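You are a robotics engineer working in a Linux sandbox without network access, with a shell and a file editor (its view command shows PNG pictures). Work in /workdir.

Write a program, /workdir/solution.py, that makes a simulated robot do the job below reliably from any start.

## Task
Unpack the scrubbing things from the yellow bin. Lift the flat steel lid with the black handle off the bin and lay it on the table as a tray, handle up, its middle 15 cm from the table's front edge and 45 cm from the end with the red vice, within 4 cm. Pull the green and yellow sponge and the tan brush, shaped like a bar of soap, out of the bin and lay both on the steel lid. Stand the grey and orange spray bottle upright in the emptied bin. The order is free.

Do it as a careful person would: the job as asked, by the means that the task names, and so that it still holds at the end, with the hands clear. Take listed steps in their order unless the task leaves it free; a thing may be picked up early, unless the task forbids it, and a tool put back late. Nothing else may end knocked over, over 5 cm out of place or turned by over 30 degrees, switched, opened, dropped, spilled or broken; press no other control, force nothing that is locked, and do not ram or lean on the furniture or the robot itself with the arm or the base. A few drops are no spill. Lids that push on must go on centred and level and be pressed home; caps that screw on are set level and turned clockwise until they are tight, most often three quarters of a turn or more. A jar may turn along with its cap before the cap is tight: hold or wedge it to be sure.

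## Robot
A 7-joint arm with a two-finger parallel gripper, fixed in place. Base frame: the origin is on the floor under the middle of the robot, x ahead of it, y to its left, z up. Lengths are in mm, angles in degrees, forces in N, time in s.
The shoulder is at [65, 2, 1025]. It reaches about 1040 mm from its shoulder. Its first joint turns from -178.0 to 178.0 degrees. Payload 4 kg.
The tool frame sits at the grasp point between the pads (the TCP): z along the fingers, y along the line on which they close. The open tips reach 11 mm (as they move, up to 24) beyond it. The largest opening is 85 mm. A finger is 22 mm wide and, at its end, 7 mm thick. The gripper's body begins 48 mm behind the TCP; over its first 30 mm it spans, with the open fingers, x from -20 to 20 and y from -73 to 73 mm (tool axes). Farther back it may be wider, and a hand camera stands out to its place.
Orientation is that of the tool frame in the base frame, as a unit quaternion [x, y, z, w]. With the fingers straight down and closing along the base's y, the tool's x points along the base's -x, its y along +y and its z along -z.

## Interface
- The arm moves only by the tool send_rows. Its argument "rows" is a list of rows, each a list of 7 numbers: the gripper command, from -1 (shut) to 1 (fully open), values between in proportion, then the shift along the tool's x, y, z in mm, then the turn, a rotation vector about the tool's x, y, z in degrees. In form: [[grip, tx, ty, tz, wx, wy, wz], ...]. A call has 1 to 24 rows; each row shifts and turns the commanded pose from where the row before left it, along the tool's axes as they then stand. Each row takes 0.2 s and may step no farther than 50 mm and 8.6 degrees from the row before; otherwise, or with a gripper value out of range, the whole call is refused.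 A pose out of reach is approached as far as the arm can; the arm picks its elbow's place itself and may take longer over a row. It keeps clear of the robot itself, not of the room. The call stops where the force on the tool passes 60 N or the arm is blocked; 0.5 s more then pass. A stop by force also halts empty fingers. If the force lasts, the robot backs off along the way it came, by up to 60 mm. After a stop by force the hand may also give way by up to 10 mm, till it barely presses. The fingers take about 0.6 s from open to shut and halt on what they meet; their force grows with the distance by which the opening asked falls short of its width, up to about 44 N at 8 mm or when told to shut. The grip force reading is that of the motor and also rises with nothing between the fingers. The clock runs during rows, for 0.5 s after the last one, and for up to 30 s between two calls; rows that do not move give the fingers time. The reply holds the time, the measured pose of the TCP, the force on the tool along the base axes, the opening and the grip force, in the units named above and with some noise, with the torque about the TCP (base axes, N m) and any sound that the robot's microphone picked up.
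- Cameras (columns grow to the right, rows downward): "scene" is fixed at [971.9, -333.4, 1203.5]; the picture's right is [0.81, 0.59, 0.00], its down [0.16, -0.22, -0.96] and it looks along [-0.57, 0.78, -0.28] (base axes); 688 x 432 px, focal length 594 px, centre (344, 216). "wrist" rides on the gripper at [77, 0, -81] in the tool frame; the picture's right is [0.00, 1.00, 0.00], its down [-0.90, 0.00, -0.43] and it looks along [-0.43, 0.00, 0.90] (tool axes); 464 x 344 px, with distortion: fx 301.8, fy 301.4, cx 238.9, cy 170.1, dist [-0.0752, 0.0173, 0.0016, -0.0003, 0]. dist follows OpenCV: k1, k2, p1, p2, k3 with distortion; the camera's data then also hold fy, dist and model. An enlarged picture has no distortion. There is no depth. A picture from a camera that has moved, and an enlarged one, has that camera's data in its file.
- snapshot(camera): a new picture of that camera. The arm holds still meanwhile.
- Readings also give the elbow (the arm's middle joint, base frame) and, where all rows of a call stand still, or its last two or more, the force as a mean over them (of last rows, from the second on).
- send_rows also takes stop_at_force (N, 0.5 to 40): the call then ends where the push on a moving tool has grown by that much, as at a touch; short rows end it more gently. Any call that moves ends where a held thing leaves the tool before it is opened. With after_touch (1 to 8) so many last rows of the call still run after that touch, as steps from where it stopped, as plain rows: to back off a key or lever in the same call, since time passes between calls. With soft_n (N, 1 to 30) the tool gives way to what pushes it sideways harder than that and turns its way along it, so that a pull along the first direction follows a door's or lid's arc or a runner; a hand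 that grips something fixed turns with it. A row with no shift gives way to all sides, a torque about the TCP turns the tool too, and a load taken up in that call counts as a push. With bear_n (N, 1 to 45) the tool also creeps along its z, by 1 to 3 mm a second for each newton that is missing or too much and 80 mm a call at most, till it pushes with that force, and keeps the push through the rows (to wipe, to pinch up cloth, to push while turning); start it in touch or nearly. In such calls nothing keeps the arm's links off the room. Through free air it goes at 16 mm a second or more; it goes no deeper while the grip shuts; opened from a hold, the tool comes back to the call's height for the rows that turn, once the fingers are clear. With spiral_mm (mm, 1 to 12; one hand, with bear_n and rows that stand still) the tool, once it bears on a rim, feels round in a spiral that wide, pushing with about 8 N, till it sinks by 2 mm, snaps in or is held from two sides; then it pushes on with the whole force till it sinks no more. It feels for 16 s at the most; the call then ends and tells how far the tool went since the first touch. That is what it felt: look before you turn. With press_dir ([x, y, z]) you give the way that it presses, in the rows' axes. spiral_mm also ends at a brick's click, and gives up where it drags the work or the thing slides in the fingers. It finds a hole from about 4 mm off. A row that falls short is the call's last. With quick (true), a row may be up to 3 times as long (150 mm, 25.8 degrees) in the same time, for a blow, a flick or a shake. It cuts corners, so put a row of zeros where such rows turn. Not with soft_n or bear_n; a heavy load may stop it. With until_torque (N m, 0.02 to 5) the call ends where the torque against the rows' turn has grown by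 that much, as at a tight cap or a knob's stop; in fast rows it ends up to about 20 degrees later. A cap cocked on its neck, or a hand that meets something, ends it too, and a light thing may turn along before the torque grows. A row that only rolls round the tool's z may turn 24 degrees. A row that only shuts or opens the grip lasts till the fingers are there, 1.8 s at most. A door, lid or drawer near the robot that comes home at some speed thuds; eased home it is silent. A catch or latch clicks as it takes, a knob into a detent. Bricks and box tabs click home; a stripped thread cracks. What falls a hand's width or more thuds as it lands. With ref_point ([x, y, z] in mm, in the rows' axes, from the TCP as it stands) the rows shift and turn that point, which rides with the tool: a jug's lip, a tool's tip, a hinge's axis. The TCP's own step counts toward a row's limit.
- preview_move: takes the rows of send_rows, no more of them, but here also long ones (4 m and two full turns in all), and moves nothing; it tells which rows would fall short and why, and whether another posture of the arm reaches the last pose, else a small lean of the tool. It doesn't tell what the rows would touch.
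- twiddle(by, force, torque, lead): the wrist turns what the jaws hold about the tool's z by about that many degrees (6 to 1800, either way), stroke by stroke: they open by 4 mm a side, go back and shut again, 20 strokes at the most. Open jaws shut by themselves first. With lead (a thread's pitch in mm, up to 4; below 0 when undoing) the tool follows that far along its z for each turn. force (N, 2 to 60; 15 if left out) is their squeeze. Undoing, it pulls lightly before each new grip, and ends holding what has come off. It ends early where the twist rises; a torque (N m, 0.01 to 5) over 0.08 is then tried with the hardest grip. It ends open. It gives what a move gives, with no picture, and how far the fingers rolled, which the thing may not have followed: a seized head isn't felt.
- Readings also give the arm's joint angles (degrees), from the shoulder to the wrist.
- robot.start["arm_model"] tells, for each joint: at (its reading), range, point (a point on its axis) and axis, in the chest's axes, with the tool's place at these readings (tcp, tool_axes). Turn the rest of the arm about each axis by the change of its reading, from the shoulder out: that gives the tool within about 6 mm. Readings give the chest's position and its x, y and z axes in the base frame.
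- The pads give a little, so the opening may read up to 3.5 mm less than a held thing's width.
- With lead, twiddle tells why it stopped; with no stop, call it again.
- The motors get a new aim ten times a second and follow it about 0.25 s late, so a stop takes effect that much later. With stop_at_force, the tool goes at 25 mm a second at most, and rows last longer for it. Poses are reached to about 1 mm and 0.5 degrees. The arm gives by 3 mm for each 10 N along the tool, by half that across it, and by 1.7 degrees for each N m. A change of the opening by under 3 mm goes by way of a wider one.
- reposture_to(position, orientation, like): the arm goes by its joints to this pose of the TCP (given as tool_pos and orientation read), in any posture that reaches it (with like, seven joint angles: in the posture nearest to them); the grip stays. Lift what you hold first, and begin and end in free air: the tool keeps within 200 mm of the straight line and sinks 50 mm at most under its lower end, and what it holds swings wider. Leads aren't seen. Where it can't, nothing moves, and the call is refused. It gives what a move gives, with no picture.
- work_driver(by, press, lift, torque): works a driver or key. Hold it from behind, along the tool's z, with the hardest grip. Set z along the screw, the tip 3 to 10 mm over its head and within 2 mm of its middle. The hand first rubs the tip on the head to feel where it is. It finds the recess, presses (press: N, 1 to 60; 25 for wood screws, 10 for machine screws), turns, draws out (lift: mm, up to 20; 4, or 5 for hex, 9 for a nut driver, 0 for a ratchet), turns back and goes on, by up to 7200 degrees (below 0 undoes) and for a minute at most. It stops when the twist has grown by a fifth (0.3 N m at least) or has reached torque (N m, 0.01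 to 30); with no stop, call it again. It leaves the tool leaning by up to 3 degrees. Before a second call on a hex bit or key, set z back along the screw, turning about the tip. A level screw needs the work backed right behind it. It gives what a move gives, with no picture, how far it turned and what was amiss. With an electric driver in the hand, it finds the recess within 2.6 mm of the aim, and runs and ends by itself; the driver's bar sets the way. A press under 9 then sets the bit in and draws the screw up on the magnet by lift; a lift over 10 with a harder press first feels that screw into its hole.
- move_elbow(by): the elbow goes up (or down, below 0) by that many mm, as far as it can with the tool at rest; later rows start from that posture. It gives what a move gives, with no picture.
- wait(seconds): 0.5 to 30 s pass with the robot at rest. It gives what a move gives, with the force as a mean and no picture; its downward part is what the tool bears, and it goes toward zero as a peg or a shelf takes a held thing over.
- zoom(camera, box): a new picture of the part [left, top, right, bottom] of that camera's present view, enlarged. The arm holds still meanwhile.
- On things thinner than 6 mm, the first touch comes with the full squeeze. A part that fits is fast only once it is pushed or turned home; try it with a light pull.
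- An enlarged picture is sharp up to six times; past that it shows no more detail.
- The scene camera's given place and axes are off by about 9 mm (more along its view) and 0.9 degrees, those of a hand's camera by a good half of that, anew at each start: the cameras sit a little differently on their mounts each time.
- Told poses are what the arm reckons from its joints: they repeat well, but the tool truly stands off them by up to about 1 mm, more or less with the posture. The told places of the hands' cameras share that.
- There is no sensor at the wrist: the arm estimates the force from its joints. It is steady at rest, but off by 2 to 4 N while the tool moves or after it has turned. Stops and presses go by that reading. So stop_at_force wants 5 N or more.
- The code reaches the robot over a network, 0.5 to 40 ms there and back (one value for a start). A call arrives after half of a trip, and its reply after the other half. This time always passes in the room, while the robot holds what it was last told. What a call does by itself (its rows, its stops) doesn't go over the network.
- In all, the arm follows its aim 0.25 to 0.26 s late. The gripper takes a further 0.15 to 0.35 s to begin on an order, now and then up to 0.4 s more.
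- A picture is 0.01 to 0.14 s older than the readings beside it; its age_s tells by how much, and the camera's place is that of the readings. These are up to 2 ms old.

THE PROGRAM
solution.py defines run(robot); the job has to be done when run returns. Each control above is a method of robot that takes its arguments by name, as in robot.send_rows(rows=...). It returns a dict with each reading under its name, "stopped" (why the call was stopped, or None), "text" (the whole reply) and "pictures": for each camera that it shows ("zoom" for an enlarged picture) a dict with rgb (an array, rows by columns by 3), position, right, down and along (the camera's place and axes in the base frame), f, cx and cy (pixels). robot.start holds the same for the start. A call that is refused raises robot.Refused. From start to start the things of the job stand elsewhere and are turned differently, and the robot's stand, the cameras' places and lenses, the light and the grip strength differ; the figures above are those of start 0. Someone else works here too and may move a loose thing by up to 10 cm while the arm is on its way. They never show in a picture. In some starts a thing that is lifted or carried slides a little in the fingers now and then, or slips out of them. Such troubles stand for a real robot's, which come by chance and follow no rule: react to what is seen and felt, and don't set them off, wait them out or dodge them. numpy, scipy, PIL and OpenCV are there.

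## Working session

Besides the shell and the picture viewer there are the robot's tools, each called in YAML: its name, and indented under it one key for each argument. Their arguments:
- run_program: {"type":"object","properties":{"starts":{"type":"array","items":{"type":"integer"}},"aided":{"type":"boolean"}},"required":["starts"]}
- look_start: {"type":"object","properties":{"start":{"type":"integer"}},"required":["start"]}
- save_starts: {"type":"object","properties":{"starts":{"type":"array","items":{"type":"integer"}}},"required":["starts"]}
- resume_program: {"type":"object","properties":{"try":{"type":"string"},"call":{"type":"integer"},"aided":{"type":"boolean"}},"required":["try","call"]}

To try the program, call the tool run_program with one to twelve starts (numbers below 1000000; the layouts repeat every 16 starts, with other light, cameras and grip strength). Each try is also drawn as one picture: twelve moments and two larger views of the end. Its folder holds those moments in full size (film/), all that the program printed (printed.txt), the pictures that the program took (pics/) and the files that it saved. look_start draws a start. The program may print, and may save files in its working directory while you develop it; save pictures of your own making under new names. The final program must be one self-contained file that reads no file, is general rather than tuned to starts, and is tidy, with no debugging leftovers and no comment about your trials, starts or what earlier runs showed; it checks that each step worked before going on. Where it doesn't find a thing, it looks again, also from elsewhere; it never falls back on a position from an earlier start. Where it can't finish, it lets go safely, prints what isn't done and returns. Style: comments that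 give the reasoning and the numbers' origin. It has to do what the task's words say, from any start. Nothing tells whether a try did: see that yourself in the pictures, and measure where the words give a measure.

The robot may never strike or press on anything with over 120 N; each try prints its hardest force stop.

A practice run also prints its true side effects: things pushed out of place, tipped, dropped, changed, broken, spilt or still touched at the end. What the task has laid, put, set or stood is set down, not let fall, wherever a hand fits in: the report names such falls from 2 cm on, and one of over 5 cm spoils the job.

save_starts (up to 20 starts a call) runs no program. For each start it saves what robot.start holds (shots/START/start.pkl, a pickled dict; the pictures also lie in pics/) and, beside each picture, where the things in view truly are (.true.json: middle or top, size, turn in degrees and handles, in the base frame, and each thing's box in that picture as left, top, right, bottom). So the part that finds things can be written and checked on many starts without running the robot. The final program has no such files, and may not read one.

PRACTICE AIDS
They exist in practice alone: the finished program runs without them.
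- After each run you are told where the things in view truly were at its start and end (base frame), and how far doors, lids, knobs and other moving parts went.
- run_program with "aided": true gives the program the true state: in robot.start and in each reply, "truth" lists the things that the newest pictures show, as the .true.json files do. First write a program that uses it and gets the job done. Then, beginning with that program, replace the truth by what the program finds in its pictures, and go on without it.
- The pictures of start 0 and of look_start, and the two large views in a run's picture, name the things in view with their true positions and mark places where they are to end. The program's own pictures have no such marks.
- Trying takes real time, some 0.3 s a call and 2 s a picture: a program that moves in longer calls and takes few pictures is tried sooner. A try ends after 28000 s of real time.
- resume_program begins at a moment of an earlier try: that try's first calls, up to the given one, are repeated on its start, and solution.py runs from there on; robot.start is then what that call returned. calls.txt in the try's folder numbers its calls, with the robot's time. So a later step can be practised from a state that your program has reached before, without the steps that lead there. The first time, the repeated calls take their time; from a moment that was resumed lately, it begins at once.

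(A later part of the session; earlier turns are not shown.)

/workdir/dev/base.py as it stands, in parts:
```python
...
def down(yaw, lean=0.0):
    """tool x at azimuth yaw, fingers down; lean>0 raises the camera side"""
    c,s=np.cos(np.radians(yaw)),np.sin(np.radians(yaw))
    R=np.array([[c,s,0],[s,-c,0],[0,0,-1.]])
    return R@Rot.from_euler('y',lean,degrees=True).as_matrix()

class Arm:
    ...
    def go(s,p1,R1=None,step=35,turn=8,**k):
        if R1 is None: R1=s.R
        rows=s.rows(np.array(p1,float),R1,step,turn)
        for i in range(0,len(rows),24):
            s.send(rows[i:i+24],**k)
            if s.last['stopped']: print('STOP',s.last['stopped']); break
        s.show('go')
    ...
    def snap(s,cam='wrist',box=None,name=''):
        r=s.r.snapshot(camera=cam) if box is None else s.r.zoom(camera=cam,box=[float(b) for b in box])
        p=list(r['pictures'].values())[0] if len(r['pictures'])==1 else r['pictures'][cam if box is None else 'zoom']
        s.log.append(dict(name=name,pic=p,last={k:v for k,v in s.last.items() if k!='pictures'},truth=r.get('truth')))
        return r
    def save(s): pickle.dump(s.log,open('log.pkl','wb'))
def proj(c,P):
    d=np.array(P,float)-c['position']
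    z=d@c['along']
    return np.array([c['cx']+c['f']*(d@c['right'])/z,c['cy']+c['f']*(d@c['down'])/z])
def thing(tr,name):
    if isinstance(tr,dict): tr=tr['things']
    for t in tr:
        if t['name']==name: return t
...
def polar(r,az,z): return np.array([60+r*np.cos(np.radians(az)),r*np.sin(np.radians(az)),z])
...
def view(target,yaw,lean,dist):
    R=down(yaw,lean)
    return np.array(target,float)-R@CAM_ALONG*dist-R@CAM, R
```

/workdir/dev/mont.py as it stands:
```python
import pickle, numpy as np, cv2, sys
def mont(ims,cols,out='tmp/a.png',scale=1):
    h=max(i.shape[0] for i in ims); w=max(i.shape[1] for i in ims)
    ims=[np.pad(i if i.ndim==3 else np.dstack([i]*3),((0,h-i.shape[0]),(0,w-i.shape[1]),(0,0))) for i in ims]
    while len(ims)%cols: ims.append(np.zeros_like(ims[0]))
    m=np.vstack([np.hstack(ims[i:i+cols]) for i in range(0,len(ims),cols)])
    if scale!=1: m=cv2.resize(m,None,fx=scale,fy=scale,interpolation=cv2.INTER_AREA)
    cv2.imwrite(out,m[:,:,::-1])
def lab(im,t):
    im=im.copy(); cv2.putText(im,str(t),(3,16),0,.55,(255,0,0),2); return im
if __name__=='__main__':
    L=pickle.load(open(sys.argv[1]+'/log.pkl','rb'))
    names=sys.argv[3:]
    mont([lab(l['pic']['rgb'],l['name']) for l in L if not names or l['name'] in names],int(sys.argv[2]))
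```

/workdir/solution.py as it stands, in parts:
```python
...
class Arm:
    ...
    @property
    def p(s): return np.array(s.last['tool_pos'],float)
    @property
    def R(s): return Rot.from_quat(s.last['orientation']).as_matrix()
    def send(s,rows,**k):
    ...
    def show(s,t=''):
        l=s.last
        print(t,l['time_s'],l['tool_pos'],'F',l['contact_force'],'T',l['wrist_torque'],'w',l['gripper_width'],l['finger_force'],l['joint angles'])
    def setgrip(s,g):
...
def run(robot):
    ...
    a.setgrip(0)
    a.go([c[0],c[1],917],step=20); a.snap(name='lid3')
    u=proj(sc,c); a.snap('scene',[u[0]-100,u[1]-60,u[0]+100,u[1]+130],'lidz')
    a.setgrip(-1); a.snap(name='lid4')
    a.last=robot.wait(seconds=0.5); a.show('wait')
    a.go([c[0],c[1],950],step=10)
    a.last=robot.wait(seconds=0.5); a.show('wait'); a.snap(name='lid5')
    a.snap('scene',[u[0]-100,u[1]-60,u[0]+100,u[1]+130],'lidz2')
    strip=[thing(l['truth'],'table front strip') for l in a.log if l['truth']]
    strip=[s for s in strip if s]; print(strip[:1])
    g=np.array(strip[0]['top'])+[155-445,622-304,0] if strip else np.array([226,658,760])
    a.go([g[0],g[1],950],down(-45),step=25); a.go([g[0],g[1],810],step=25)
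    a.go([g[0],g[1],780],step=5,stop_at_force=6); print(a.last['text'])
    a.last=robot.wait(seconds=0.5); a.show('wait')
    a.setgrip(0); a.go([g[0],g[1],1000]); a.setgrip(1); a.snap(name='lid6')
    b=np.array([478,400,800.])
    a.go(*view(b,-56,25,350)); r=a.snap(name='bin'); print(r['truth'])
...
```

View /workdir/tmp/a.png

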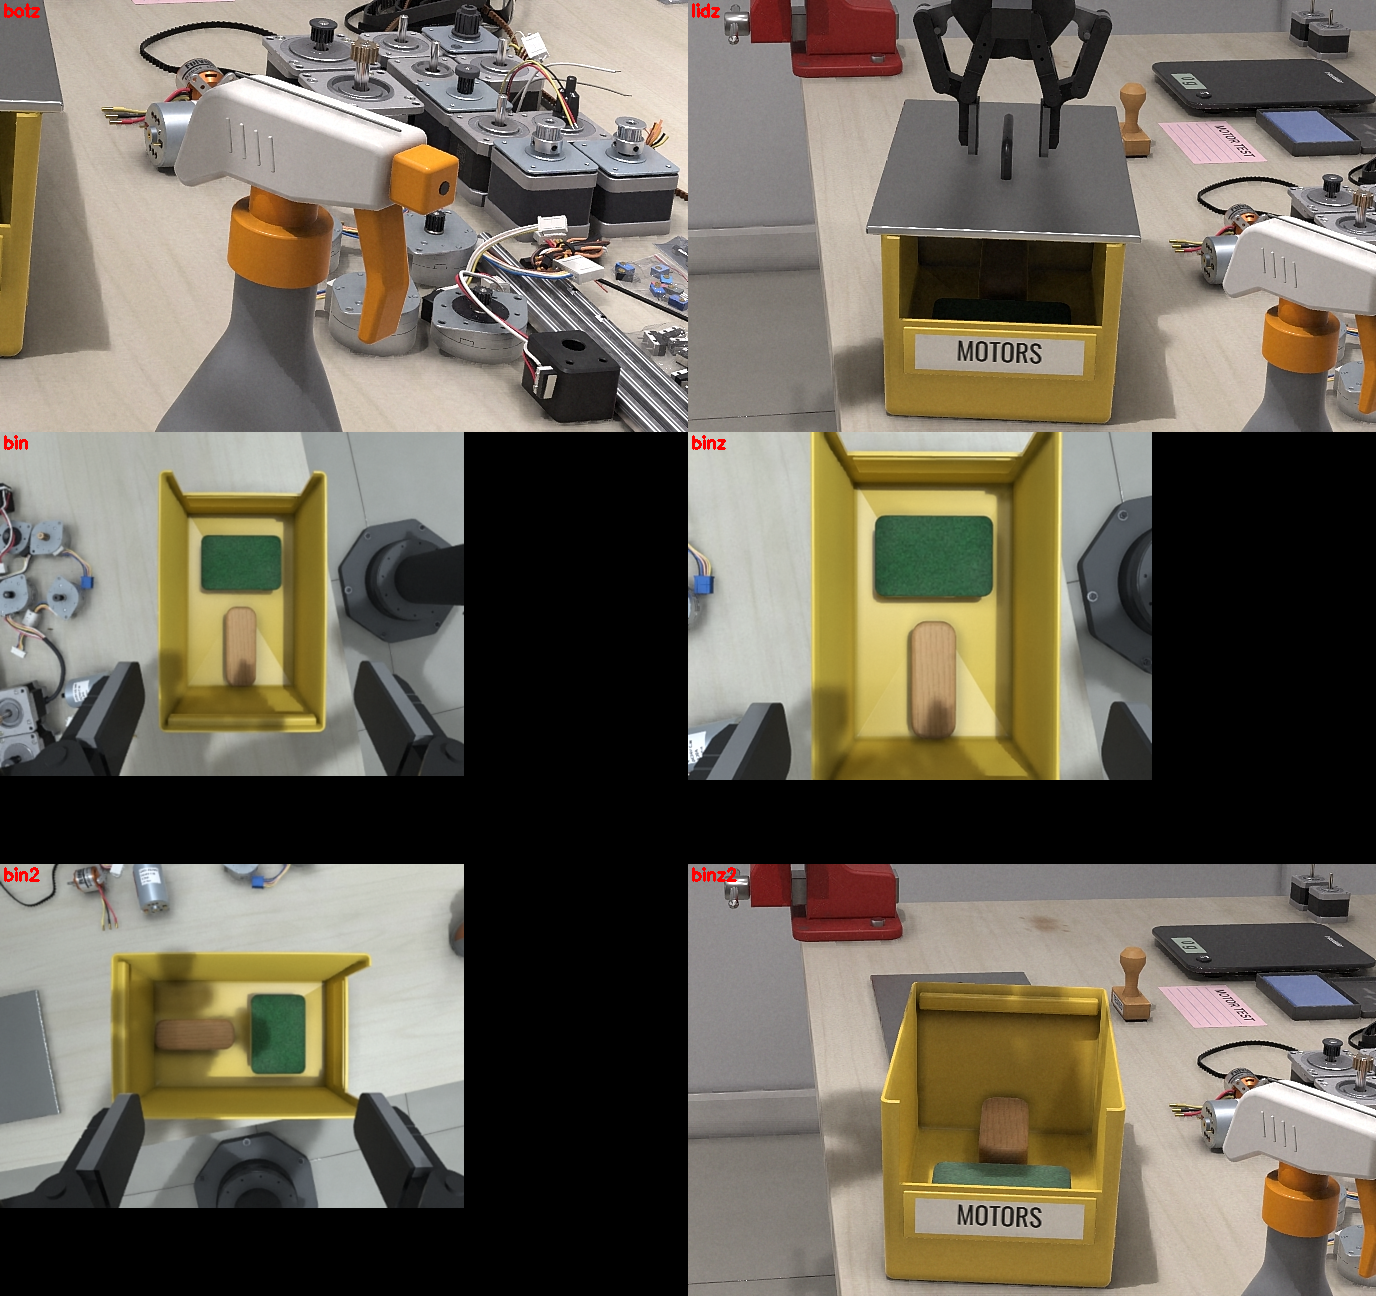

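```bash
cd /workdir; cat > dev/e3.py <<'EOF'
def run(robot):
    a=Arm(robot)
    tr=robot.start['truth']
    lid=thing(tr,'bath lid'); bot=thing(tr,'degreaser spray')
    b=np.array(bot['centre'])
    sc=robot.start['pictures']['scene']
    u=proj(sc,b); a.snap('scene',[u[0]-150,u[1]-110,u[0]+150,min(432,u[1]+110)],'botz')
    for k in range(3):
        a.go(polar(450,20,1150),down([140,80,bot['yaw']][k],0))
    a.go(*view(b+[0,0,113],bot['yaw'],25,200)); a.snap(name='top')
    a.snap('wrist',[122,80,342,245],'topz')
    a.go(*view(b+[0,0,113],bot['yaw']-90,25,200)); a.snap(name='top2')
    a.snap('wrist',[122,80,342,245],'topz2')
    a.go(polar(400,20,1100),down(20,60))
    a.go(*view(b+[0,0,20],bot['yaw']-90,100,300)); a.snap(name='side')
    a.snap('wrist',[60,30,404,285],'sidez')
    a.save()
EOF
cat dev/base.py dev/e3.py > solution.py
```

```text
(no output)
```

run_program:
  starts: [7]
  aided: true

```text
start 7: the program ran to its end; ended at 15 s after 14 calls; force stops 0; side effects: none; picture: runs/005_start7/film.png
truly, at the start (base frame, mm): bath lid middle [365.0, 314.0, 901.0], turned 32.0 degrees; sponge middle [416.0, 346.0, 780.0]; parts brush middle [331.0, 293.0, 781.0], turned 32.0 degrees; degreaser spray middle [628.0, 100.0, 872.0], turned 108.0 degrees; parts bin middle [378.0, 322.0, 822.0], turned 122.0 degrees
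truly, at the end (base frame, mm): bath lid middle [365.0, 314.0, 901.0], turned 32.0 degrees; sponge middle [416.0, 346.0, 780.0]; parts brush middle [331.0, 293.0, 781.0], turned 32.0 degrees; degreaser spray middle [628.0, 100.0, 872.0], turned 108.0 degrees; degreaser spray trigger middle [638.0, 71.0, 940.0], turned to -0.0 degrees (shut 0.0, open 20.0); parts bin middle [378.0, 322.0, 822.0], turned 122.0 degrees
truly, parts that move: degreaser spray trigger turns from 0 (shut) to 20 (open) degrees: -0 at the start, -0 to -0 on the way, -0 at the end; pinion turns from 0 (shut) to 360 (open) degrees: -0 at the start, -0 to -0 on the way, -0 at the end; tester power key slides from 0 (shut) to 2 (open) mm: -0 at the start, -0 to -0 on the way, -0 at the end; tester run key slides from 0 (shut) to 2 (open) mm: -0 at the start, -0 to -0 on the way, -0 at the end; tester speed dial turns from 0 (shut) to 120 (open) degrees: 0 at the start, 0 to 0 on the way, 0 at the end; tester ohm key slides from 0 (shut) to 2 (open) mm: -0 at the start, -0 to -0 on the way, -0 at the end
go 2.9 [481.8, 154.3, 1149.9] F [0.8, -2.1, -1.0] T [0.37, 0.1, 0.03] w 85.3 0.0 [29.8, 18.9, 15.6, 64.8, -5.0, 96.8, 124.4]
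go 5.8 [483.5, 153.1, 1150.0] F [4.3, -4.9, 1.7] T [0.95, 0.7, -0.4] w 85.3 0.0 [36.6, 19.9, 27.1, 64.5, -8.8, 97.7, 67.7]
go 7.1 [483.0, 154.0, 1150.5] F [3.0, -3.6, 1.8] T [0.63, 0.51, -0.16] w 85.3 0.1 [34.7, 19.1, 23.4, 65.1, -7.5, 96.7, 94.8]
go 8.8 [638.6, 67.5, 1078.4] F [2.9, -2.8, 3.2] T [0.39, 0.34, 0.0] w 85.3 0.0 [-0.9, 47.9, 16.2, 33.1, -35.7, 110.6, 111.7]
go 12.0 [595.7, 89.6, 1079.1] F [3.6, -4.9, 2.2] T [0.75, 0.72, 0.02] w 85.3 0.0 [37.2, 16.8, 41.2, 89.5, -22.9, 55.2, 27.4]
go 14.0 [435.5, 136.0, 1100.0] F [2.8, -5.1, 2.5] T [0.49, 0.58, 0.44] w 85.3 0.0 [20.9, -18.6, 1.5, 140.9, 10.2, -2.1, -9.6]
go 14.9 [436.1, 130.7, 1089.0] F [4.6, -4.7, 2.4] T [0.39, 0.67, 0.42] w 85.3 0.1 [19.8, -17.1, 2.3, 145.1, 10.7, -10.3, -8.6]
```

```bash
cd /workdir; cat > tmp/rect.py <<'EOF'
import pickle, numpy as np, cv2, sys
sys.path.insert(0,'dev')
from mont import *
def rect(l,p,ex,ey,xr,yr,s=3,step=10):
    c=l['pic']
    a,z=np.meshgrid(np.arange(*xr,1/s),np.arange(yr[1],yr[0],-1/s))
    P=np.array(p)+a[...,None]*ex+z[...,None]*ey-c['position']
    w=P@c['along']; u=c['cx']+c['f']*(P@c['right'])/w; v=c['cy']+c['f']*(P@c['down'])/w
    im=cv2.remap(c['rgb'],u.astype('f4'),v.astype('f4'),cv2.INTER_CUBIC)
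    o=im.copy()
    for k in range(xr[0],xr[1],step):
        x=int((k-xr[0])*s); cv2.line(o,(x,0),(x,2999),(255,0,0) if k==0 else (0,100,255),1)
    for k in range(yr[0],yr[1],step):
        y=int((yr[1]-k)*s); cv2.line(o,(0,y),(2999,y),(255,0,0) if k==0 else (0,100,255),1)
    im=cv2.addWeighted(im,.65,o,.35,0)
    for k in range(xr[0],xr[1],2*step): cv2.putText(im,str(k),(int((k-xr[0])*s)+1,10),0,.35,(255,0,0))
    for k in range(yr[0],yr[1],2*step): cv2.putText(im,str(k),(0,int((yr[1]-k)*s)-1),0,.35,(255,0,0))
    return im
if __name__=='__main__':
    L=pickle.load(open('runs/005_start7/log.pkl','rb'))
    d={l['name']:l for l in L}
    t=np.radians(288); ex=np.array([np.cos(t),np.sin(t),0]); ey=np.cross([0,0,1],ex); ez=np.array([0,0,1.])
    mont([rect(d['botz'],[628,100,760],ex,ez,(-70,70),(-20,250)),np.vstack([rect(d['topz'],[628,100,980],ex,ey,(-70,70),(-60,60)),rect(d['topz2'],[628,100,980],ex,ey,(-70,70),(-60,60))]),d['side']['pic']['rgb']],3)
EOF
python3 tmp/rect.py
```

```text
(no output)
```

View /workdir/tmp/a.png

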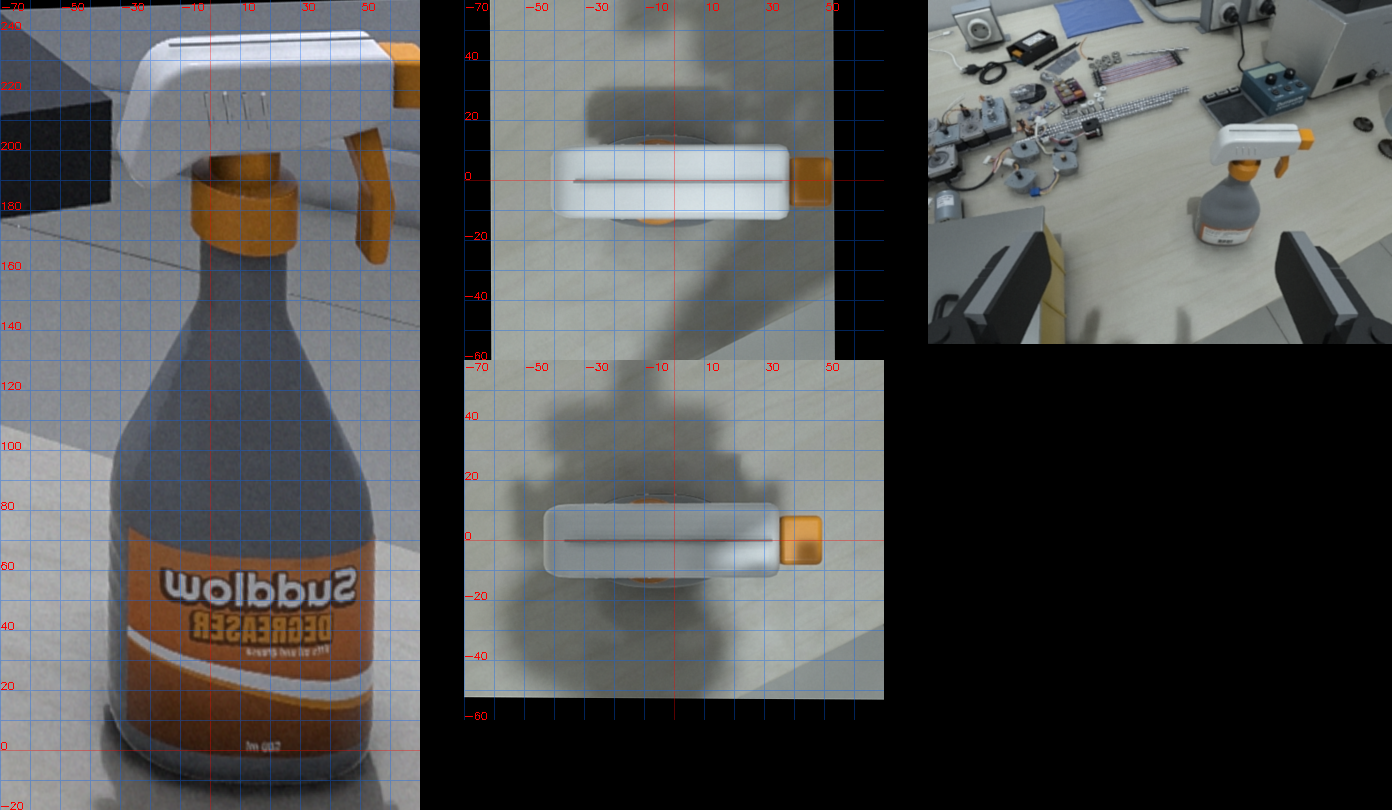

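```bash
cd /workdir; cat > dev/a1.py <<'EOF'
import pickle
from collections import namedtuple
import numpy as np, cv2
from scipy.spatial.transform import Rotation

UP = np.array([0., 0., 1.])
Block = namedtuple('Block', 'xy yaw length width top')
Pose = namedtuple('Pose', 'p yaw lean')

def wrap(a): return (a + 180) % 360 - 180
def heading(a): return np.array([np.cos(np.radians(a)), np.sin(np.radians(a))])
def bearing(v): return np.degrees(np.arctan2(v[1], v[0]))
def turn2(a):
    c, s = heading(a)
    return np.array([[c, -s], [s, c]])
def tool_axes(yaw, lean):
    c, s = heading(yaw); cl, sl = heading(lean)
    return np.array([[c, s, 0], [s, -c, 0], [0, 0, -1.]]) @ np.array([[cl, 0, sl], [0, 1, 0], [-sl, 0, cl]])
def tip_reach(w): return 24 - 13 * (w / 85) ** 2.4
def polyline(corners, gap=5):
    c = np.array(corners, float)
    return np.vstack([np.linspace(a, b, int(np.linalg.norm(b - a) / gap) + 2) for a, b in zip(c, c[1:])])
def hand_points(w):
    t, h = tip_reach(w), w / 2
    pts = []
    for s in (-1, 1):
        for x in (-11, 0, 11):
            pts += [(x, s * y, z) for y, z in polyline([(h, t), (h + 7, t), (h + 13, t - 20), (h + 13, t - 36)])]
        for x in (-18, 0, 18):
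            pts += [(x, s * y, z) for y, z in polyline([(h + 13, t - 36), (h + 31, t - 42), (68, -78), (68, -88)])]
        for o, y in (([(38, -112), (66, -91), (90, -80), (99, -104)], 13), ([(-36, -82), (-56, -82), (-56, -122)], 18),
                     ([(38, -140), (76, -140), (76, -165)], 45)):
            pts += [(x, s * y, z) for x, z in polyline(o)]
    for z in range(-100, -320, -35):
        pts += [(*(heading(a) * (39 if z > -170 else 47)), z) for a in range(0, 360, 30)]
    return np.array(pts)
def gaps(points, b):
    q = np.abs((points[..., :2] - b.xy) @ turn2(b.yaw)) - (b.length / 2, b.width / 2)
    q = np.concatenate([q, points[..., 2:] - b.top], -1)
    return np.linalg.norm(np.maximum(q, 0), axis=-1) + np.minimum(q.max(-1), 0)
def clearance(points, blocks):
    return min([gaps(points, b).min() for b in blocks], default=1e3)
def local(b, x, y=0): return b.xy + turn2(b.yaw) @ (x, y)
def bin_walls(b):
    return [Block(local(b, 0, s * 73.5), b.yaw, 235, 3, b.top) for s in (-1, 1)] + \
           [Block(local(b, 116, s * 68), b.yaw, 3, 14, b.top) for s in (-1, 1)] + \
           [Block(local(b, -110), b.yaw, 15, 150, b.top), Block(local(b, 115), b.yaw, 6, 150, b.top - 50)]
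def footprint(b, z):
    l, w = b.length / 2, b.width / 2
    xy = polyline([(l, w), (l, -w), (-l, -w), (-l, w), (l, w)], 10) @ turn2(b.yaw).T + b.xy
    return np.c_[xy, np.full(len(xy), z)]

class Setback(Exception): pass

class Arm:
    def __init__(self, robot):
        self.robot, self.state, self.grip = robot, robot.start, 1.0
        self.shoulder = np.array([60., 0, 1025]); self.truth = {}; self.log = []; self.ncall = 0
        self.note(robot.start, 'start')
    def note(self, r, what):
        self.ncall += 1
        for t in r.get('truth') or []:
            old = self.truth.get(t['name']); self.truth[t['name']] = t
            if old and 'centre' in t and t['name'] in ('bath lid', 'sponge', 'parts brush', 'degreaser spray', 'parts bin'):
                if np.abs(np.subtract(old['centre'], t['centre'])).max() > 1 or old.get('tilt') != t.get('tilt'):
                    print('      truth', t['name'], old['centre'], '->', t['centre'], t.get('yaw'), t.get('tilt'))
    def send(self, rows, **k):
        self.state = s = self.robot.send_rows(rows=[[float(x) for x in r] for r in rows], **k)
        print('  #%d t=%.1f' % (self.ncall, s['time_s']), s['tool_pos'], 'F', s['contact_force'], 'w', s['gripper_width'], s['finger_force'], s['joint angles'], s['stopped'] or '',
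              [x for x in s if x not in ('stopped','text','time_s','tool_pos','orientation','contact_force','wrist_torque','gripper_width','finger_force','joint angles','elbow','joints allow a turn about the tool\'s z of','chest position','chest axes','truth','pictures')] or '')
        self.note(s, 'move')
        return s['stopped']
    @property
    def p(self): return np.array(self.state['tool_pos'], float)
    @property
    def axes(self): return Rotation.from_quat(self.state['orientation']).as_matrix()
    @property
    def pose(self):
        R = self.axes
        return Pose(self.p, bearing(R[:, 1]) + 90, np.degrees(np.arctan2(R[2, 0], -R[2, 2])))
    def azimuth(self, p): return bearing(p[:2] - self.shoulder[:2])
    def reaches(self, pose):
        z = tool_axes(pose.yaw, pose.lean)[:, 2]
        d = pose.p - 310 * z - self.shoulder
        span = np.linalg.norm(d)
        if not 300 < span < 722 or not -130 < wrap(pose.yaw - self.azimuth(pose.p)) < 150: return False
        drop = np.arccos((span ** 2 + 314 ** 2 - 421 ** 2) / (2 * span * 314))
        rise = np.arcsin(d[2] / span) - drop
        fore = np.r_[heading(bearing(d)) * np.cos(rise), np.sin(rise)]
        return fore @ z > np.cos(np.radians(112))
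    def between(self, a, b, shares):
        za, zb = self.azimuth(a.p), self.azimuth(b.p)
        turn = wrap(zb - za) + wrap(b.yaw - zb) - wrap(a.yaw - za)
        return [Pose(a.p + s * (b.p - a.p), a.yaw + s * turn, a.lean + s * (b.lean - a.lean)) for s in shares]
    def move(self, goal, speed=220, **guard):
        start = self.pose
        end = self.between(start, goal, [1])[0]
        turn = np.hypot(end.yaw - start.yaw, end.lean - start.lean)
        n = int(np.ceil(max(np.linalg.norm(goal.p - start.p) / (0.2 * speed), turn / min(8, speed / 22), 0.1)))
        steps = np.array([1.] * n if guard or n < 2 else [0.3, 0.7] + [1.] * (n - 1) + [0.7, 0.3])
        p, R, rows = self.p, self.axes, []
        for q in self.between(start, goal, np.cumsum(steps) / steps.sum()):
            Q = tool_axes(q.yaw, q.lean)
            rows.append([self.grip, *(R.T @ (q.p - p)), *Rotation.from_matrix(R.T @ Q).as_rotvec(degrees=True)])
            p, R = q.p, Q
        for i in range(0, len(rows), 24):
            stopped = self.send(rows[i:i + 24], **guard)
            if stopped: return stopped
    def open_to(self, w):
        self.grip = float(np.clip(w / 42.5 - 1, -1, 1))
        self.send([[self.grip, 0, 0, 0, 0, 0, 0]] * 2)
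    def picture(self, name, cam='wrist'):
        r = self.robot.snapshot(camera=cam); self.note(r, 'pic')
        self.log.append(dict(name=name, pic=r['pictures'][cam], last={k: v for k, v in self.state.items() if k not in ('pictures', 'truth')}, truth=dict(self.truth)))
        return r['pictures'][cam]

TABLE = 760
class Job:
    def __init__(self, robot):
        self.arm = Arm(robot); self.seen = {}; self.load = None
    def truth(self, name):
        t = self.arm.truth.get({'lid': 'bath lid', 'brush': 'parts brush', 'bottle': 'degreaser spray', 'bin': 'parts bin', 'sponge': 'sponge'}[name])
        if t is None and name == 'bin':
            l = self.truth('lid'); b = Block(local(l, 15), l.yaw, 235, 150, 885); self.seen[name] = b; return b
        xy = np.array(t['centre'][:2], float)
        if t.get('tilt', 0) > 8: print('TILTED', t); raise RuntimeError('tilted')
        if name == 'sponge':
            c = np.array(t['corners'])[:, :2]; e = max(c[1] - c[0], c[2] - c[1], key=np.linalg.norm)
            b = Block(xy, bearing(e), 90, 60, t['top_z'])
        elif name == 'bin': b = Block(xy, t['yaw'] - 90, 235, 150, 885)
        elif name == 'bottle': b = Block(xy, t['yaw'] + 180, 99, 52, t['foot_top_z'][1])
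        elif name == 'lid': b = Block(xy, t['yaw'], 262, 168, t['foot_top_z'][0] + 3)
        else: b = Block(xy, t['yaw'], 95, 36, t['foot_top_z'][1])
        self.seen[name] = b
        return b
    def obstacles(self, but=None):
        out = []
        for n, b in self.seen.items():
            if n == but: continue
            out += bin_walls(b) if n == 'bin' else [b]
            if n == 'lid': out.append(Block(b.xy, b.yaw, 86, 10, b.top + 28))
        return out
    def points(self, pose, hand):
        return pose.p + hand @ tool_axes(pose.yaw, pose.lean).T
    def pulled_in(self, pose, z):
        p = np.r_[pose.p[:2], max(z, pose.p[2])]
        for k in range(0, 300, 10):
            q = pose._replace(p=p - np.r_[k * heading(self.arm.azimuth(p)), 0])
            if self.arm.reaches(q): return q
        return pose._replace(p=p)
    def travel(self, goal, speed=220):
        arm = self.arm; start = arm.pose
        hand = hand_points(arm.state['gripper_width'])
        if self.load is not None: hand = np.vstack([hand, self.load])
        blocks = self.obstacles()
        need = min(25, *(clearance(self.points(q, hand), blocks) - 2 for q in (start, goal)))
        routes = [[goal]]
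        for z in max(start.p[2], goal.p[2]) + np.arange(0, 300, 30):
            a, b = self.pulled_in(start, z), self.pulled_in(goal, z)
            routes += [[a, b, goal], [a, self.pulled_in(a._replace(p=(a.p + b.p) / 2), z), b, goal]]
        for route in routes:
            way = [q for a, b in zip([start] + route, route) for q in arm.between(a, b, np.linspace(0, 1, 25))]
            if clearance(np.array([self.points(q, hand) for q in way]), blocks) >= need: break
        else: print('NO CLEAR ROUTE')
        for q in route:
            c = arm.pose
            if np.linalg.norm(q.p - c.p) > 3 or abs(wrap(q.yaw - c.yaw)) > 1 or abs(q.lean - c.lean) > 1:
                stopped = arm.move(q, speed)
                if stopped: raise Setback(stopped)
    def view(self, target, dist, rel=0, slant=0):
        target = np.array(target, float)
        for k in range(0, 60, 5):
            yaw = self.arm.azimuth(target) + rel * max(0, 1 - k / 40); lean = 18 + slant + k
            R = tool_axes(yaw, lean)
            p = target - dist * R @ (-np.sin(np.radians(18)), 0, np.cos(np.radians(18))) - R @ (77, 0, -81)
            if self.arm.reaches(Pose(p, yaw, lean)): break
        return Pose(p, yaw, lean)
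    def look(self, name, target, dist, rel=0, slant=0):
        self.travel(self.view(target, dist, rel, slant))
        if self.arm.grip < 1: self.arm.open_to(85)
        return self.arm.picture(name)
    def ranked(self, options, opening, blocks, rise, wanted=12):
        hand = hand_points(opening); out = []
        for cost, pose in options:
            if self.arm.reaches(pose) and self.arm.reaches(pose._replace(p=pose.p + rise * UP)):
                gap = clearance(self.points(pose, hand), blocks)
                out.append((cost + max(0, wanted - gap) ** 2 / 4, gap, pose))
        return sorted(out, key=lambda o: o[0])
    def grasp(self, name):
        b = self.seen[name]
        if name == 'lid':
            opts = [(abs(l) / 5, Pose(np.r_[b.xy - heading(b.yaw + s) * 7 * np.tan(np.radians(l)), b.top + 30], b.yaw + s, l)) for s in (0, 180) for l in range(-30, 31, 5)]
            return self.ranked(opts, 45, self.obstacles('lid'), 60), 45, 0, 25
        if name == 'bottle':
            opts = [(abs(l) / 5 + abs(t), Pose(np.r_[local(b, -7), b.top - 13], b.yaw + s + t, l)) for s in (0, 180) for l in range(-45, 46, 5) for t in range(-30, 31, 10)]
            return self.ranked(opts, 70, self.obstacles('bottle'), 55), 70, 0, 55
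        w = b.width + 20
        opts = [(abs(l) / 5 + abs(o) / 4, Pose(np.r_[local(b, o), b.top + tip_reach(b.width) - 20], b.yaw + s, l)) for s in (0, 180) for l in range(-20, 31, 5) for o in range(-20, 21, 5)]
        rise = (885 + 50 - (b.top - 2) if gaps(np.r_[b.xy, 0], self.seen['bin']) < 0 else 60)
        return self.ranked(opts, w, self.obstacles(name), rise), w, 45 if name == 'sponge' else 0, rise
    def places(self, name, grasp):
        b = self.seen[name]
        off = turn2(b.yaw).T @ (grasp.p[:2] - b.xy); out = []
        if name == 'lid':
            spots = [(abs(du) / 3 + (0 if a % 180 == 0 else 8), Block(self.goal + du * heading(self.along), self.along + a, 262, 168, TABLE + 3)) for a in range(0, 360, 90) for du in range(-20, 21, 5)]
            w, h = 45, 3
        elif name == 'bottle':
            c = self.seen['bin']
            spots = [(abs(wrap(c.yaw + a - b.yaw)) / 40 + (0 if a % 90 == 0 else 3), Block(c.xy, c.yaw + a, 99, 52, TABLE + 4 + 225)) for a in range(0, 360, 30)]
            w, h = 70, 225
        else:
            c = self.seen['lid']; w, h = b.width + 16, 32 if name == 'sponge' else 34
            spots = []
            for a in range(0, 360, 90):
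                for x in range(-90, 91, 10):
                    for y in range(-50, 51, 5):
                        s = Block(local(c, x, y), c.yaw + a, b.length, b.width, c.top + h)
                        inside = -gaps(footprint(s, -1e3), c).max()
                        if inside > 5: spots.append((max(0, 16 - inside) ** 2 / 4 + abs(wrap(s.yaw - b.yaw)) / 90, s))
        blocks = self.obstacles(name); opts = []; spot_of = {}
        for cost, s in spots:
            gap = clearance(footprint(s, s.top - h), [o for o in blocks if o.top > s.top - h + 1])
            if gap > 5:
                pose = Pose(np.r_[local(s, *off), grasp.p[2] + s.top - b.top], grasp.yaw + s.yaw - b.yaw, grasp.lean)
                opts.append((cost + max(0, 18 - gap) ** 2 / 4, pose)); spot_of[id(pose)] = s
        rise = 150 if name == 'bottle' else 50
        return [(c, g, p, spot_of[id(p)], w, rise) for c, g, p in self.ranked(opts, w, [o for o in blocks if name in ('lid','bottle') or o is not self.seen['lid']], rise) if g > 2]
    def transfer(self, name):
        arm = self.arm
        for k in range(4):
            b = self.seen[name]
            grasps, w, shut, rise = self.grasp(name)
            for cost, gap, g in grasps:
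                pl = self.places(name, g)
                if pl: break
            else: raise Setback('no plan')
            print(name, 'grasp', round(cost, 1), round(gap, 1), g, 'place', pl[0])
            self.travel(g._replace(p=g.p + max(rise, 55) * UP))
            arm.open_to(w)
            arm.picture('hover_' + name)
            n = self.truth(name)
            if name in ('sponge', 'brush'): self.truth('bin')
            if np.linalg.norm(n.xy - b.xy) < 3 and abs(wrap(2 * (n.yaw - b.yaw))) < 8: break
            print('MOVED', name)
        if arm.move(g, 100, stop_at_force=8):
            arm.move(g._replace(p=g.p + rise * UP)); raise Setback('touched')
        arm.picture('down_' + name)
        arm.open_to(shut)
        self.load = (footprint(b, b.top - {'lid': 3, 'bottle': 225}.get(name, 33)) - arm.p) @ arm.axes
        del self.seen[name]
        try:
            stopped = arm.move(g._replace(p=g.p + rise * UP), 80)
            if stopped: raise Setback(stopped)
            arm.picture('held_' + name)
            _, _, p, spot, w, rise = pl[0]
            self.travel(p._replace(p=p.p + rise * UP), 140)
            arm.picture('over_' + name)
            stopped = arm.move(p._replace(p=p.p + 20 * UP), 100)
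            if stopped: raise Setback(stopped)
            stopped = arm.move(p._replace(p=p.p - 6 * UP), 20, stop_at_force=6)
            print('set down off by', arm.p - p.p)
            arm.open_to(w)
            arm.move(arm.pose._replace(p=arm.p + (55 if name == 'bottle' else rise) * UP), 120)
        finally:
            self.load = None
            self.truth(name)
        arm.picture('left_' + name)
    def run(self):
        arm = self.arm
        lid = self.truth('lid'); self.truth('bottle'); self.truth('bin')
        arm.move(arm.pose._replace(p=np.r_[arm.p[:2], max(arm.p[2], 1130)]))
        c = np.r_[lid.xy, 888]
        self.look('cal0', c, 420)
        self.look('cal1', c, 380, 90, -20)
        self.look('cal2', c, 380, 0, 25)
        self.look('cal3', c, 380, -90, -20)
        b = self.truth('bottle')
        self.look('bottle0', np.r_[b.xy, 900], 400, 0, 25)
        self.look('edge0', np.r_[(-330 * heading(-45) + 520 * heading(45)), 760], 520)
        self.look('end0', np.r_[(-730 * heading(-45) + 640 * heading(45)), 760], 650, 0, 30)
        s = arm.truth['table front strip']
        self.along = -45; self.goal = np.array(s['top'][:2]) + (155 - 445, 622 - 304)
        for name in ('lid', 'brush', 'sponge', 'bottle'):
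            for k in range(3):
                try:
                    if name == 'lid':
                        b = self.truth('lid'); self.look('look_lid', np.r_[b.xy, b.top], 330)
                    elif name == 'bottle':
                        self.look('look_bin', np.r_[self.truth('bin').xy, 830], 380); self.truth('bin')
                        b = self.truth('bottle'); self.look('look_bottle', np.r_[b.xy, 930], 280, 0, 30)
                    else:
                        self.look('look_bin', np.r_[self.truth('bin').xy, 830], 380); self.truth('bin'); self.truth('sponge'); self.truth('brush'); self.truth('lid')
                    self.truth(name)
                    self.transfer(name)
                    if name != 'bottle':
                        self.look('look_tray', np.r_[self.truth('lid').xy, 770], 380)
                    break
                except Setback as e:
                    print('SETBACK', name, e)
                    arm.picture('setback'); arm.picture('setback_scene', 'scene')
                    arm.move(self.pulled_in(arm.pose, 1000), 100)
        self.look('final', np.r_[self.truth('bin').xy, 900], 380, 0, 15)
        print('goal', self.goal)
        for n in ('lid', 'sponge', 'brush', 'bottle', 'bin'): print(n, self.truth(n))

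def run(robot):
    np.set_printoptions(precision=1, suppress=True)
    job = Job(robot)
    try: job.run()
    except RuntimeError as e:
        print('gave up', e); job.arm.picture('gaveup', 'scene')
    finally: pickle.dump(job.arm.log, open('log.pkl', 'wb'))
    print('.' * 3000)
EOF
cp dev/a1.py solution.py
```

```text
(no output)
```

run_program:
  starts: [0]
  aided: true

```text
start 0: the program crashed; ended at 27 s after 15 calls; force stops 0; side effects: none; picture: runs/006_start0/film.png
truly, at the start (base frame, mm): bath lid middle [469.0, 413.0, 901.0], turned -56.0 degrees; sponge middle [503.0, 363.0, 780.0]; parts brush middle [447.0, 446.0, 781.0], turned -56.0 degrees; degreaser spray middle [779.0, 207.0, 872.0], turned 163.0 degrees
truly, at the end (base frame, mm): bath lid middle [469.0, 413.0, 901.0], turned -56.0 degrees; sponge middle [503.0, 363.0, 780.0]; parts brush middle [447.0, 446.0, 781.0], turned -56.0 degrees; degreaser spray middle [779.0, 207.0, 872.0], turned 163.0 degrees; vice jaw middle [-135.0, 841.0, 830.0], slid to 0.0 (shut 0.0, open 80.0)
truly, parts that move: hollow-ended pulley turns from 0 (shut) to 360 (open) degrees: 0 at the start, 0 to 0 on the way, 0 at the end; degreaser spray trigger turns from 0 (shut) to 20 (open) degrees: -0 at the start, -0 to -0 on the way, -0 at the end; vice jaw slides from 0 (shut) to 80 (open) mm: 0 at the start, 0 to 0 on the way, 0 at the end
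  #1 t=1.2 [373.3, 44.7, 1156.1] F [0.4, -0.4, -0.1] w 85.3 0.0 [113.3, -25.0, 71.7, 87.5, 24.0, 100.0, 141.0]  
  #2 t=9.2 [434.9, 378.6, 1207.5] F [5.0, 2.4, -4.6] w 85.3 0.0 [63.0, 19.0, 29.7, 58.2, -12.1, 87.1, 7.8]  
  #4 t=11.9 [473.4, 390.1, 1170.2] F [3.3, 3.1, 0.0] w 85.3 0.0 [42.2, 34.4, 15.1, 37.5, -21.5, 103.9, 65.6]  
  #6 t=14.7 [355.8, 298.7, 1121.0] F [6.3, 3.8, -1.5] w 85.3 0.1 [44.5, -12.9, -0.2, 119.2, -1.1, 30.4, 1.2]  
  #8 t=17.7 [446.1, 417.0, 1168.6] F [6.8, 2.2, -3.8] w 85.3 0.1 [48.2, 35.5, -15.8, 36.5, 22.5, 104.2, -65.7]  
  #10 t=20.5 [615.0, 160.0, 1151.4] F [7.3, 3.6, -3.8] w 85.3 0.1 [2.1, 8.7, -16.1, 93.5, 5.2, 35.1, -4.1]  
  #12 t=24.8 [127.7, 552.5, 1179.3] F [3.7, 2.7, -0.9] w 85.3 0.1 [58.7, 26.8, -46.8, 57.5, 24.3, 85.1, -14.8]  
  #14 t=27.0 [-24.1, 654.0, 1211.8] F [3.6, 3.3, 0.9] w 85.3 0.0 [64.8, 22.6, -50.4, 74.7, 33.4, 44.7, -21.9]  
Traceback (most recent call last):
  File "solution.py", line 309, in run
    try: job.run()
         ~~~~~~~^^
  File "solution.py", line 281, in run
    s = arm.truth['table front strip']
        ~~~~~~~~~^^^^^^^^^^^^^^^^^^^^^
KeyError: 'table front strip'
```

```bash
cd /workdir; python3 - <<'EOF'
s=open('dev/a1.py').read()
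s=s.replace("""        s = arm.truth['table front strip']
        self.along = -45; self.goal = np.array(s['top'][:2]) + (155 - 445, 622 - 304)""","""        self.along = -45
        if 'table front strip' in arm.truth: self.goal = np.array(arm.truth['table front strip']['top'][:2]) + (155 - 445, 622 - 304)
        elif 'vice jaw' in arm.truth: self.goal = np.array(arm.truth['vice jaw']['centre'][:2]) + (361, -148)
        else: print(arm.truth); raise RuntimeError('no ref')""")
open('dev/a1.py','w').write(s)
EOF
cp dev/a1.py solution.py
```

```text
(no output)
```

run_program:
  starts: [0]
  aided: true

```text
start 0: the program ran to its end; ended at 164 s after 102 calls; force stops 0; side effects: none; picture: runs/007_start0/film.png
truly, at the start (base frame, mm): bath lid middle [469.0, 413.0, 901.0], turned -56.0 degrees; sponge middle [503.0, 363.0, 780.0]; parts brush middle [447.0, 446.0, 781.0], turned -56.0 degrees; degreaser spray middle [779.0, 207.0, 872.0], turned 163.0 degrees
truly, at the end (base frame, mm): bath lid middle [230.0, 690.0, 776.0], turned -45.0 degrees; table front strip top [516.0, 375.0, 760.0], turned -45.0 degrees; sponge middle [276.0, 608.0, 782.0]; parts brush middle [153.0, 698.0, 783.0], turned -45.0 degrees; degreaser spray middle [479.0, 400.0, 876.0], turned -147.0 degrees; degreaser spray trigger middle [504.0, 417.0, 944.0], turned to -0.0 degrees (shut 0.0, open 20.0); parts bin middle [478.0, 400.0, 822.0], turned 34.0 degrees
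truly, parts that move: hollow-ended pulley turns from 0 (shut) to 360 (open) degrees: 0 at the start, 0 to 0 on the way, 0 at the end; degreaser spray trigger turns from 0 (shut) to 20 (open) degrees: -0 at the start, -0 to -0 on the way, -0 at the end; vice jaw slides from 0 (shut) to 80 (open) mm: 0 at the start, 0 to 0 on the way, 0 at the end; motor bell turns from 0 (shut) to 360 (open) degrees: 0.1 at the start, 0.1 to 0.1 on the way, 0.1 at the end; pinion turns from 0 (shut) to 360 (open) degrees: -0 at the start, -0 to -0 on the way, -0 at the end; large flanged pulley turns from 0 (shut) to 360 (open) degrees: 0 at the start, 0 to 0 on the way, 0 at the end; brass gear turns from 0 (shut) to 360 (open) degrees: 0 at the start, 0 to 0 on the way, 0 at the end; vice screw bar turns from 0 (shut) to 200 (open) degrees: 0 at the start, 0 to 0 on the way, 0 at the end
.........................................................................................................................................................................................................................................................................................................................................................................................................................................................................................................................................................................................................................................................................................................................................................................................................................................................................................................................................................................................................................................................................................................................................................................................................................................................................................................................................................................................................................................................................................................................................................................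..........................................................................................................................................................................................................................................................................................................................................................................................................................................................................................................................................................................................................................................................................................................................................................................................................................................................................................................................................................................................................................
```

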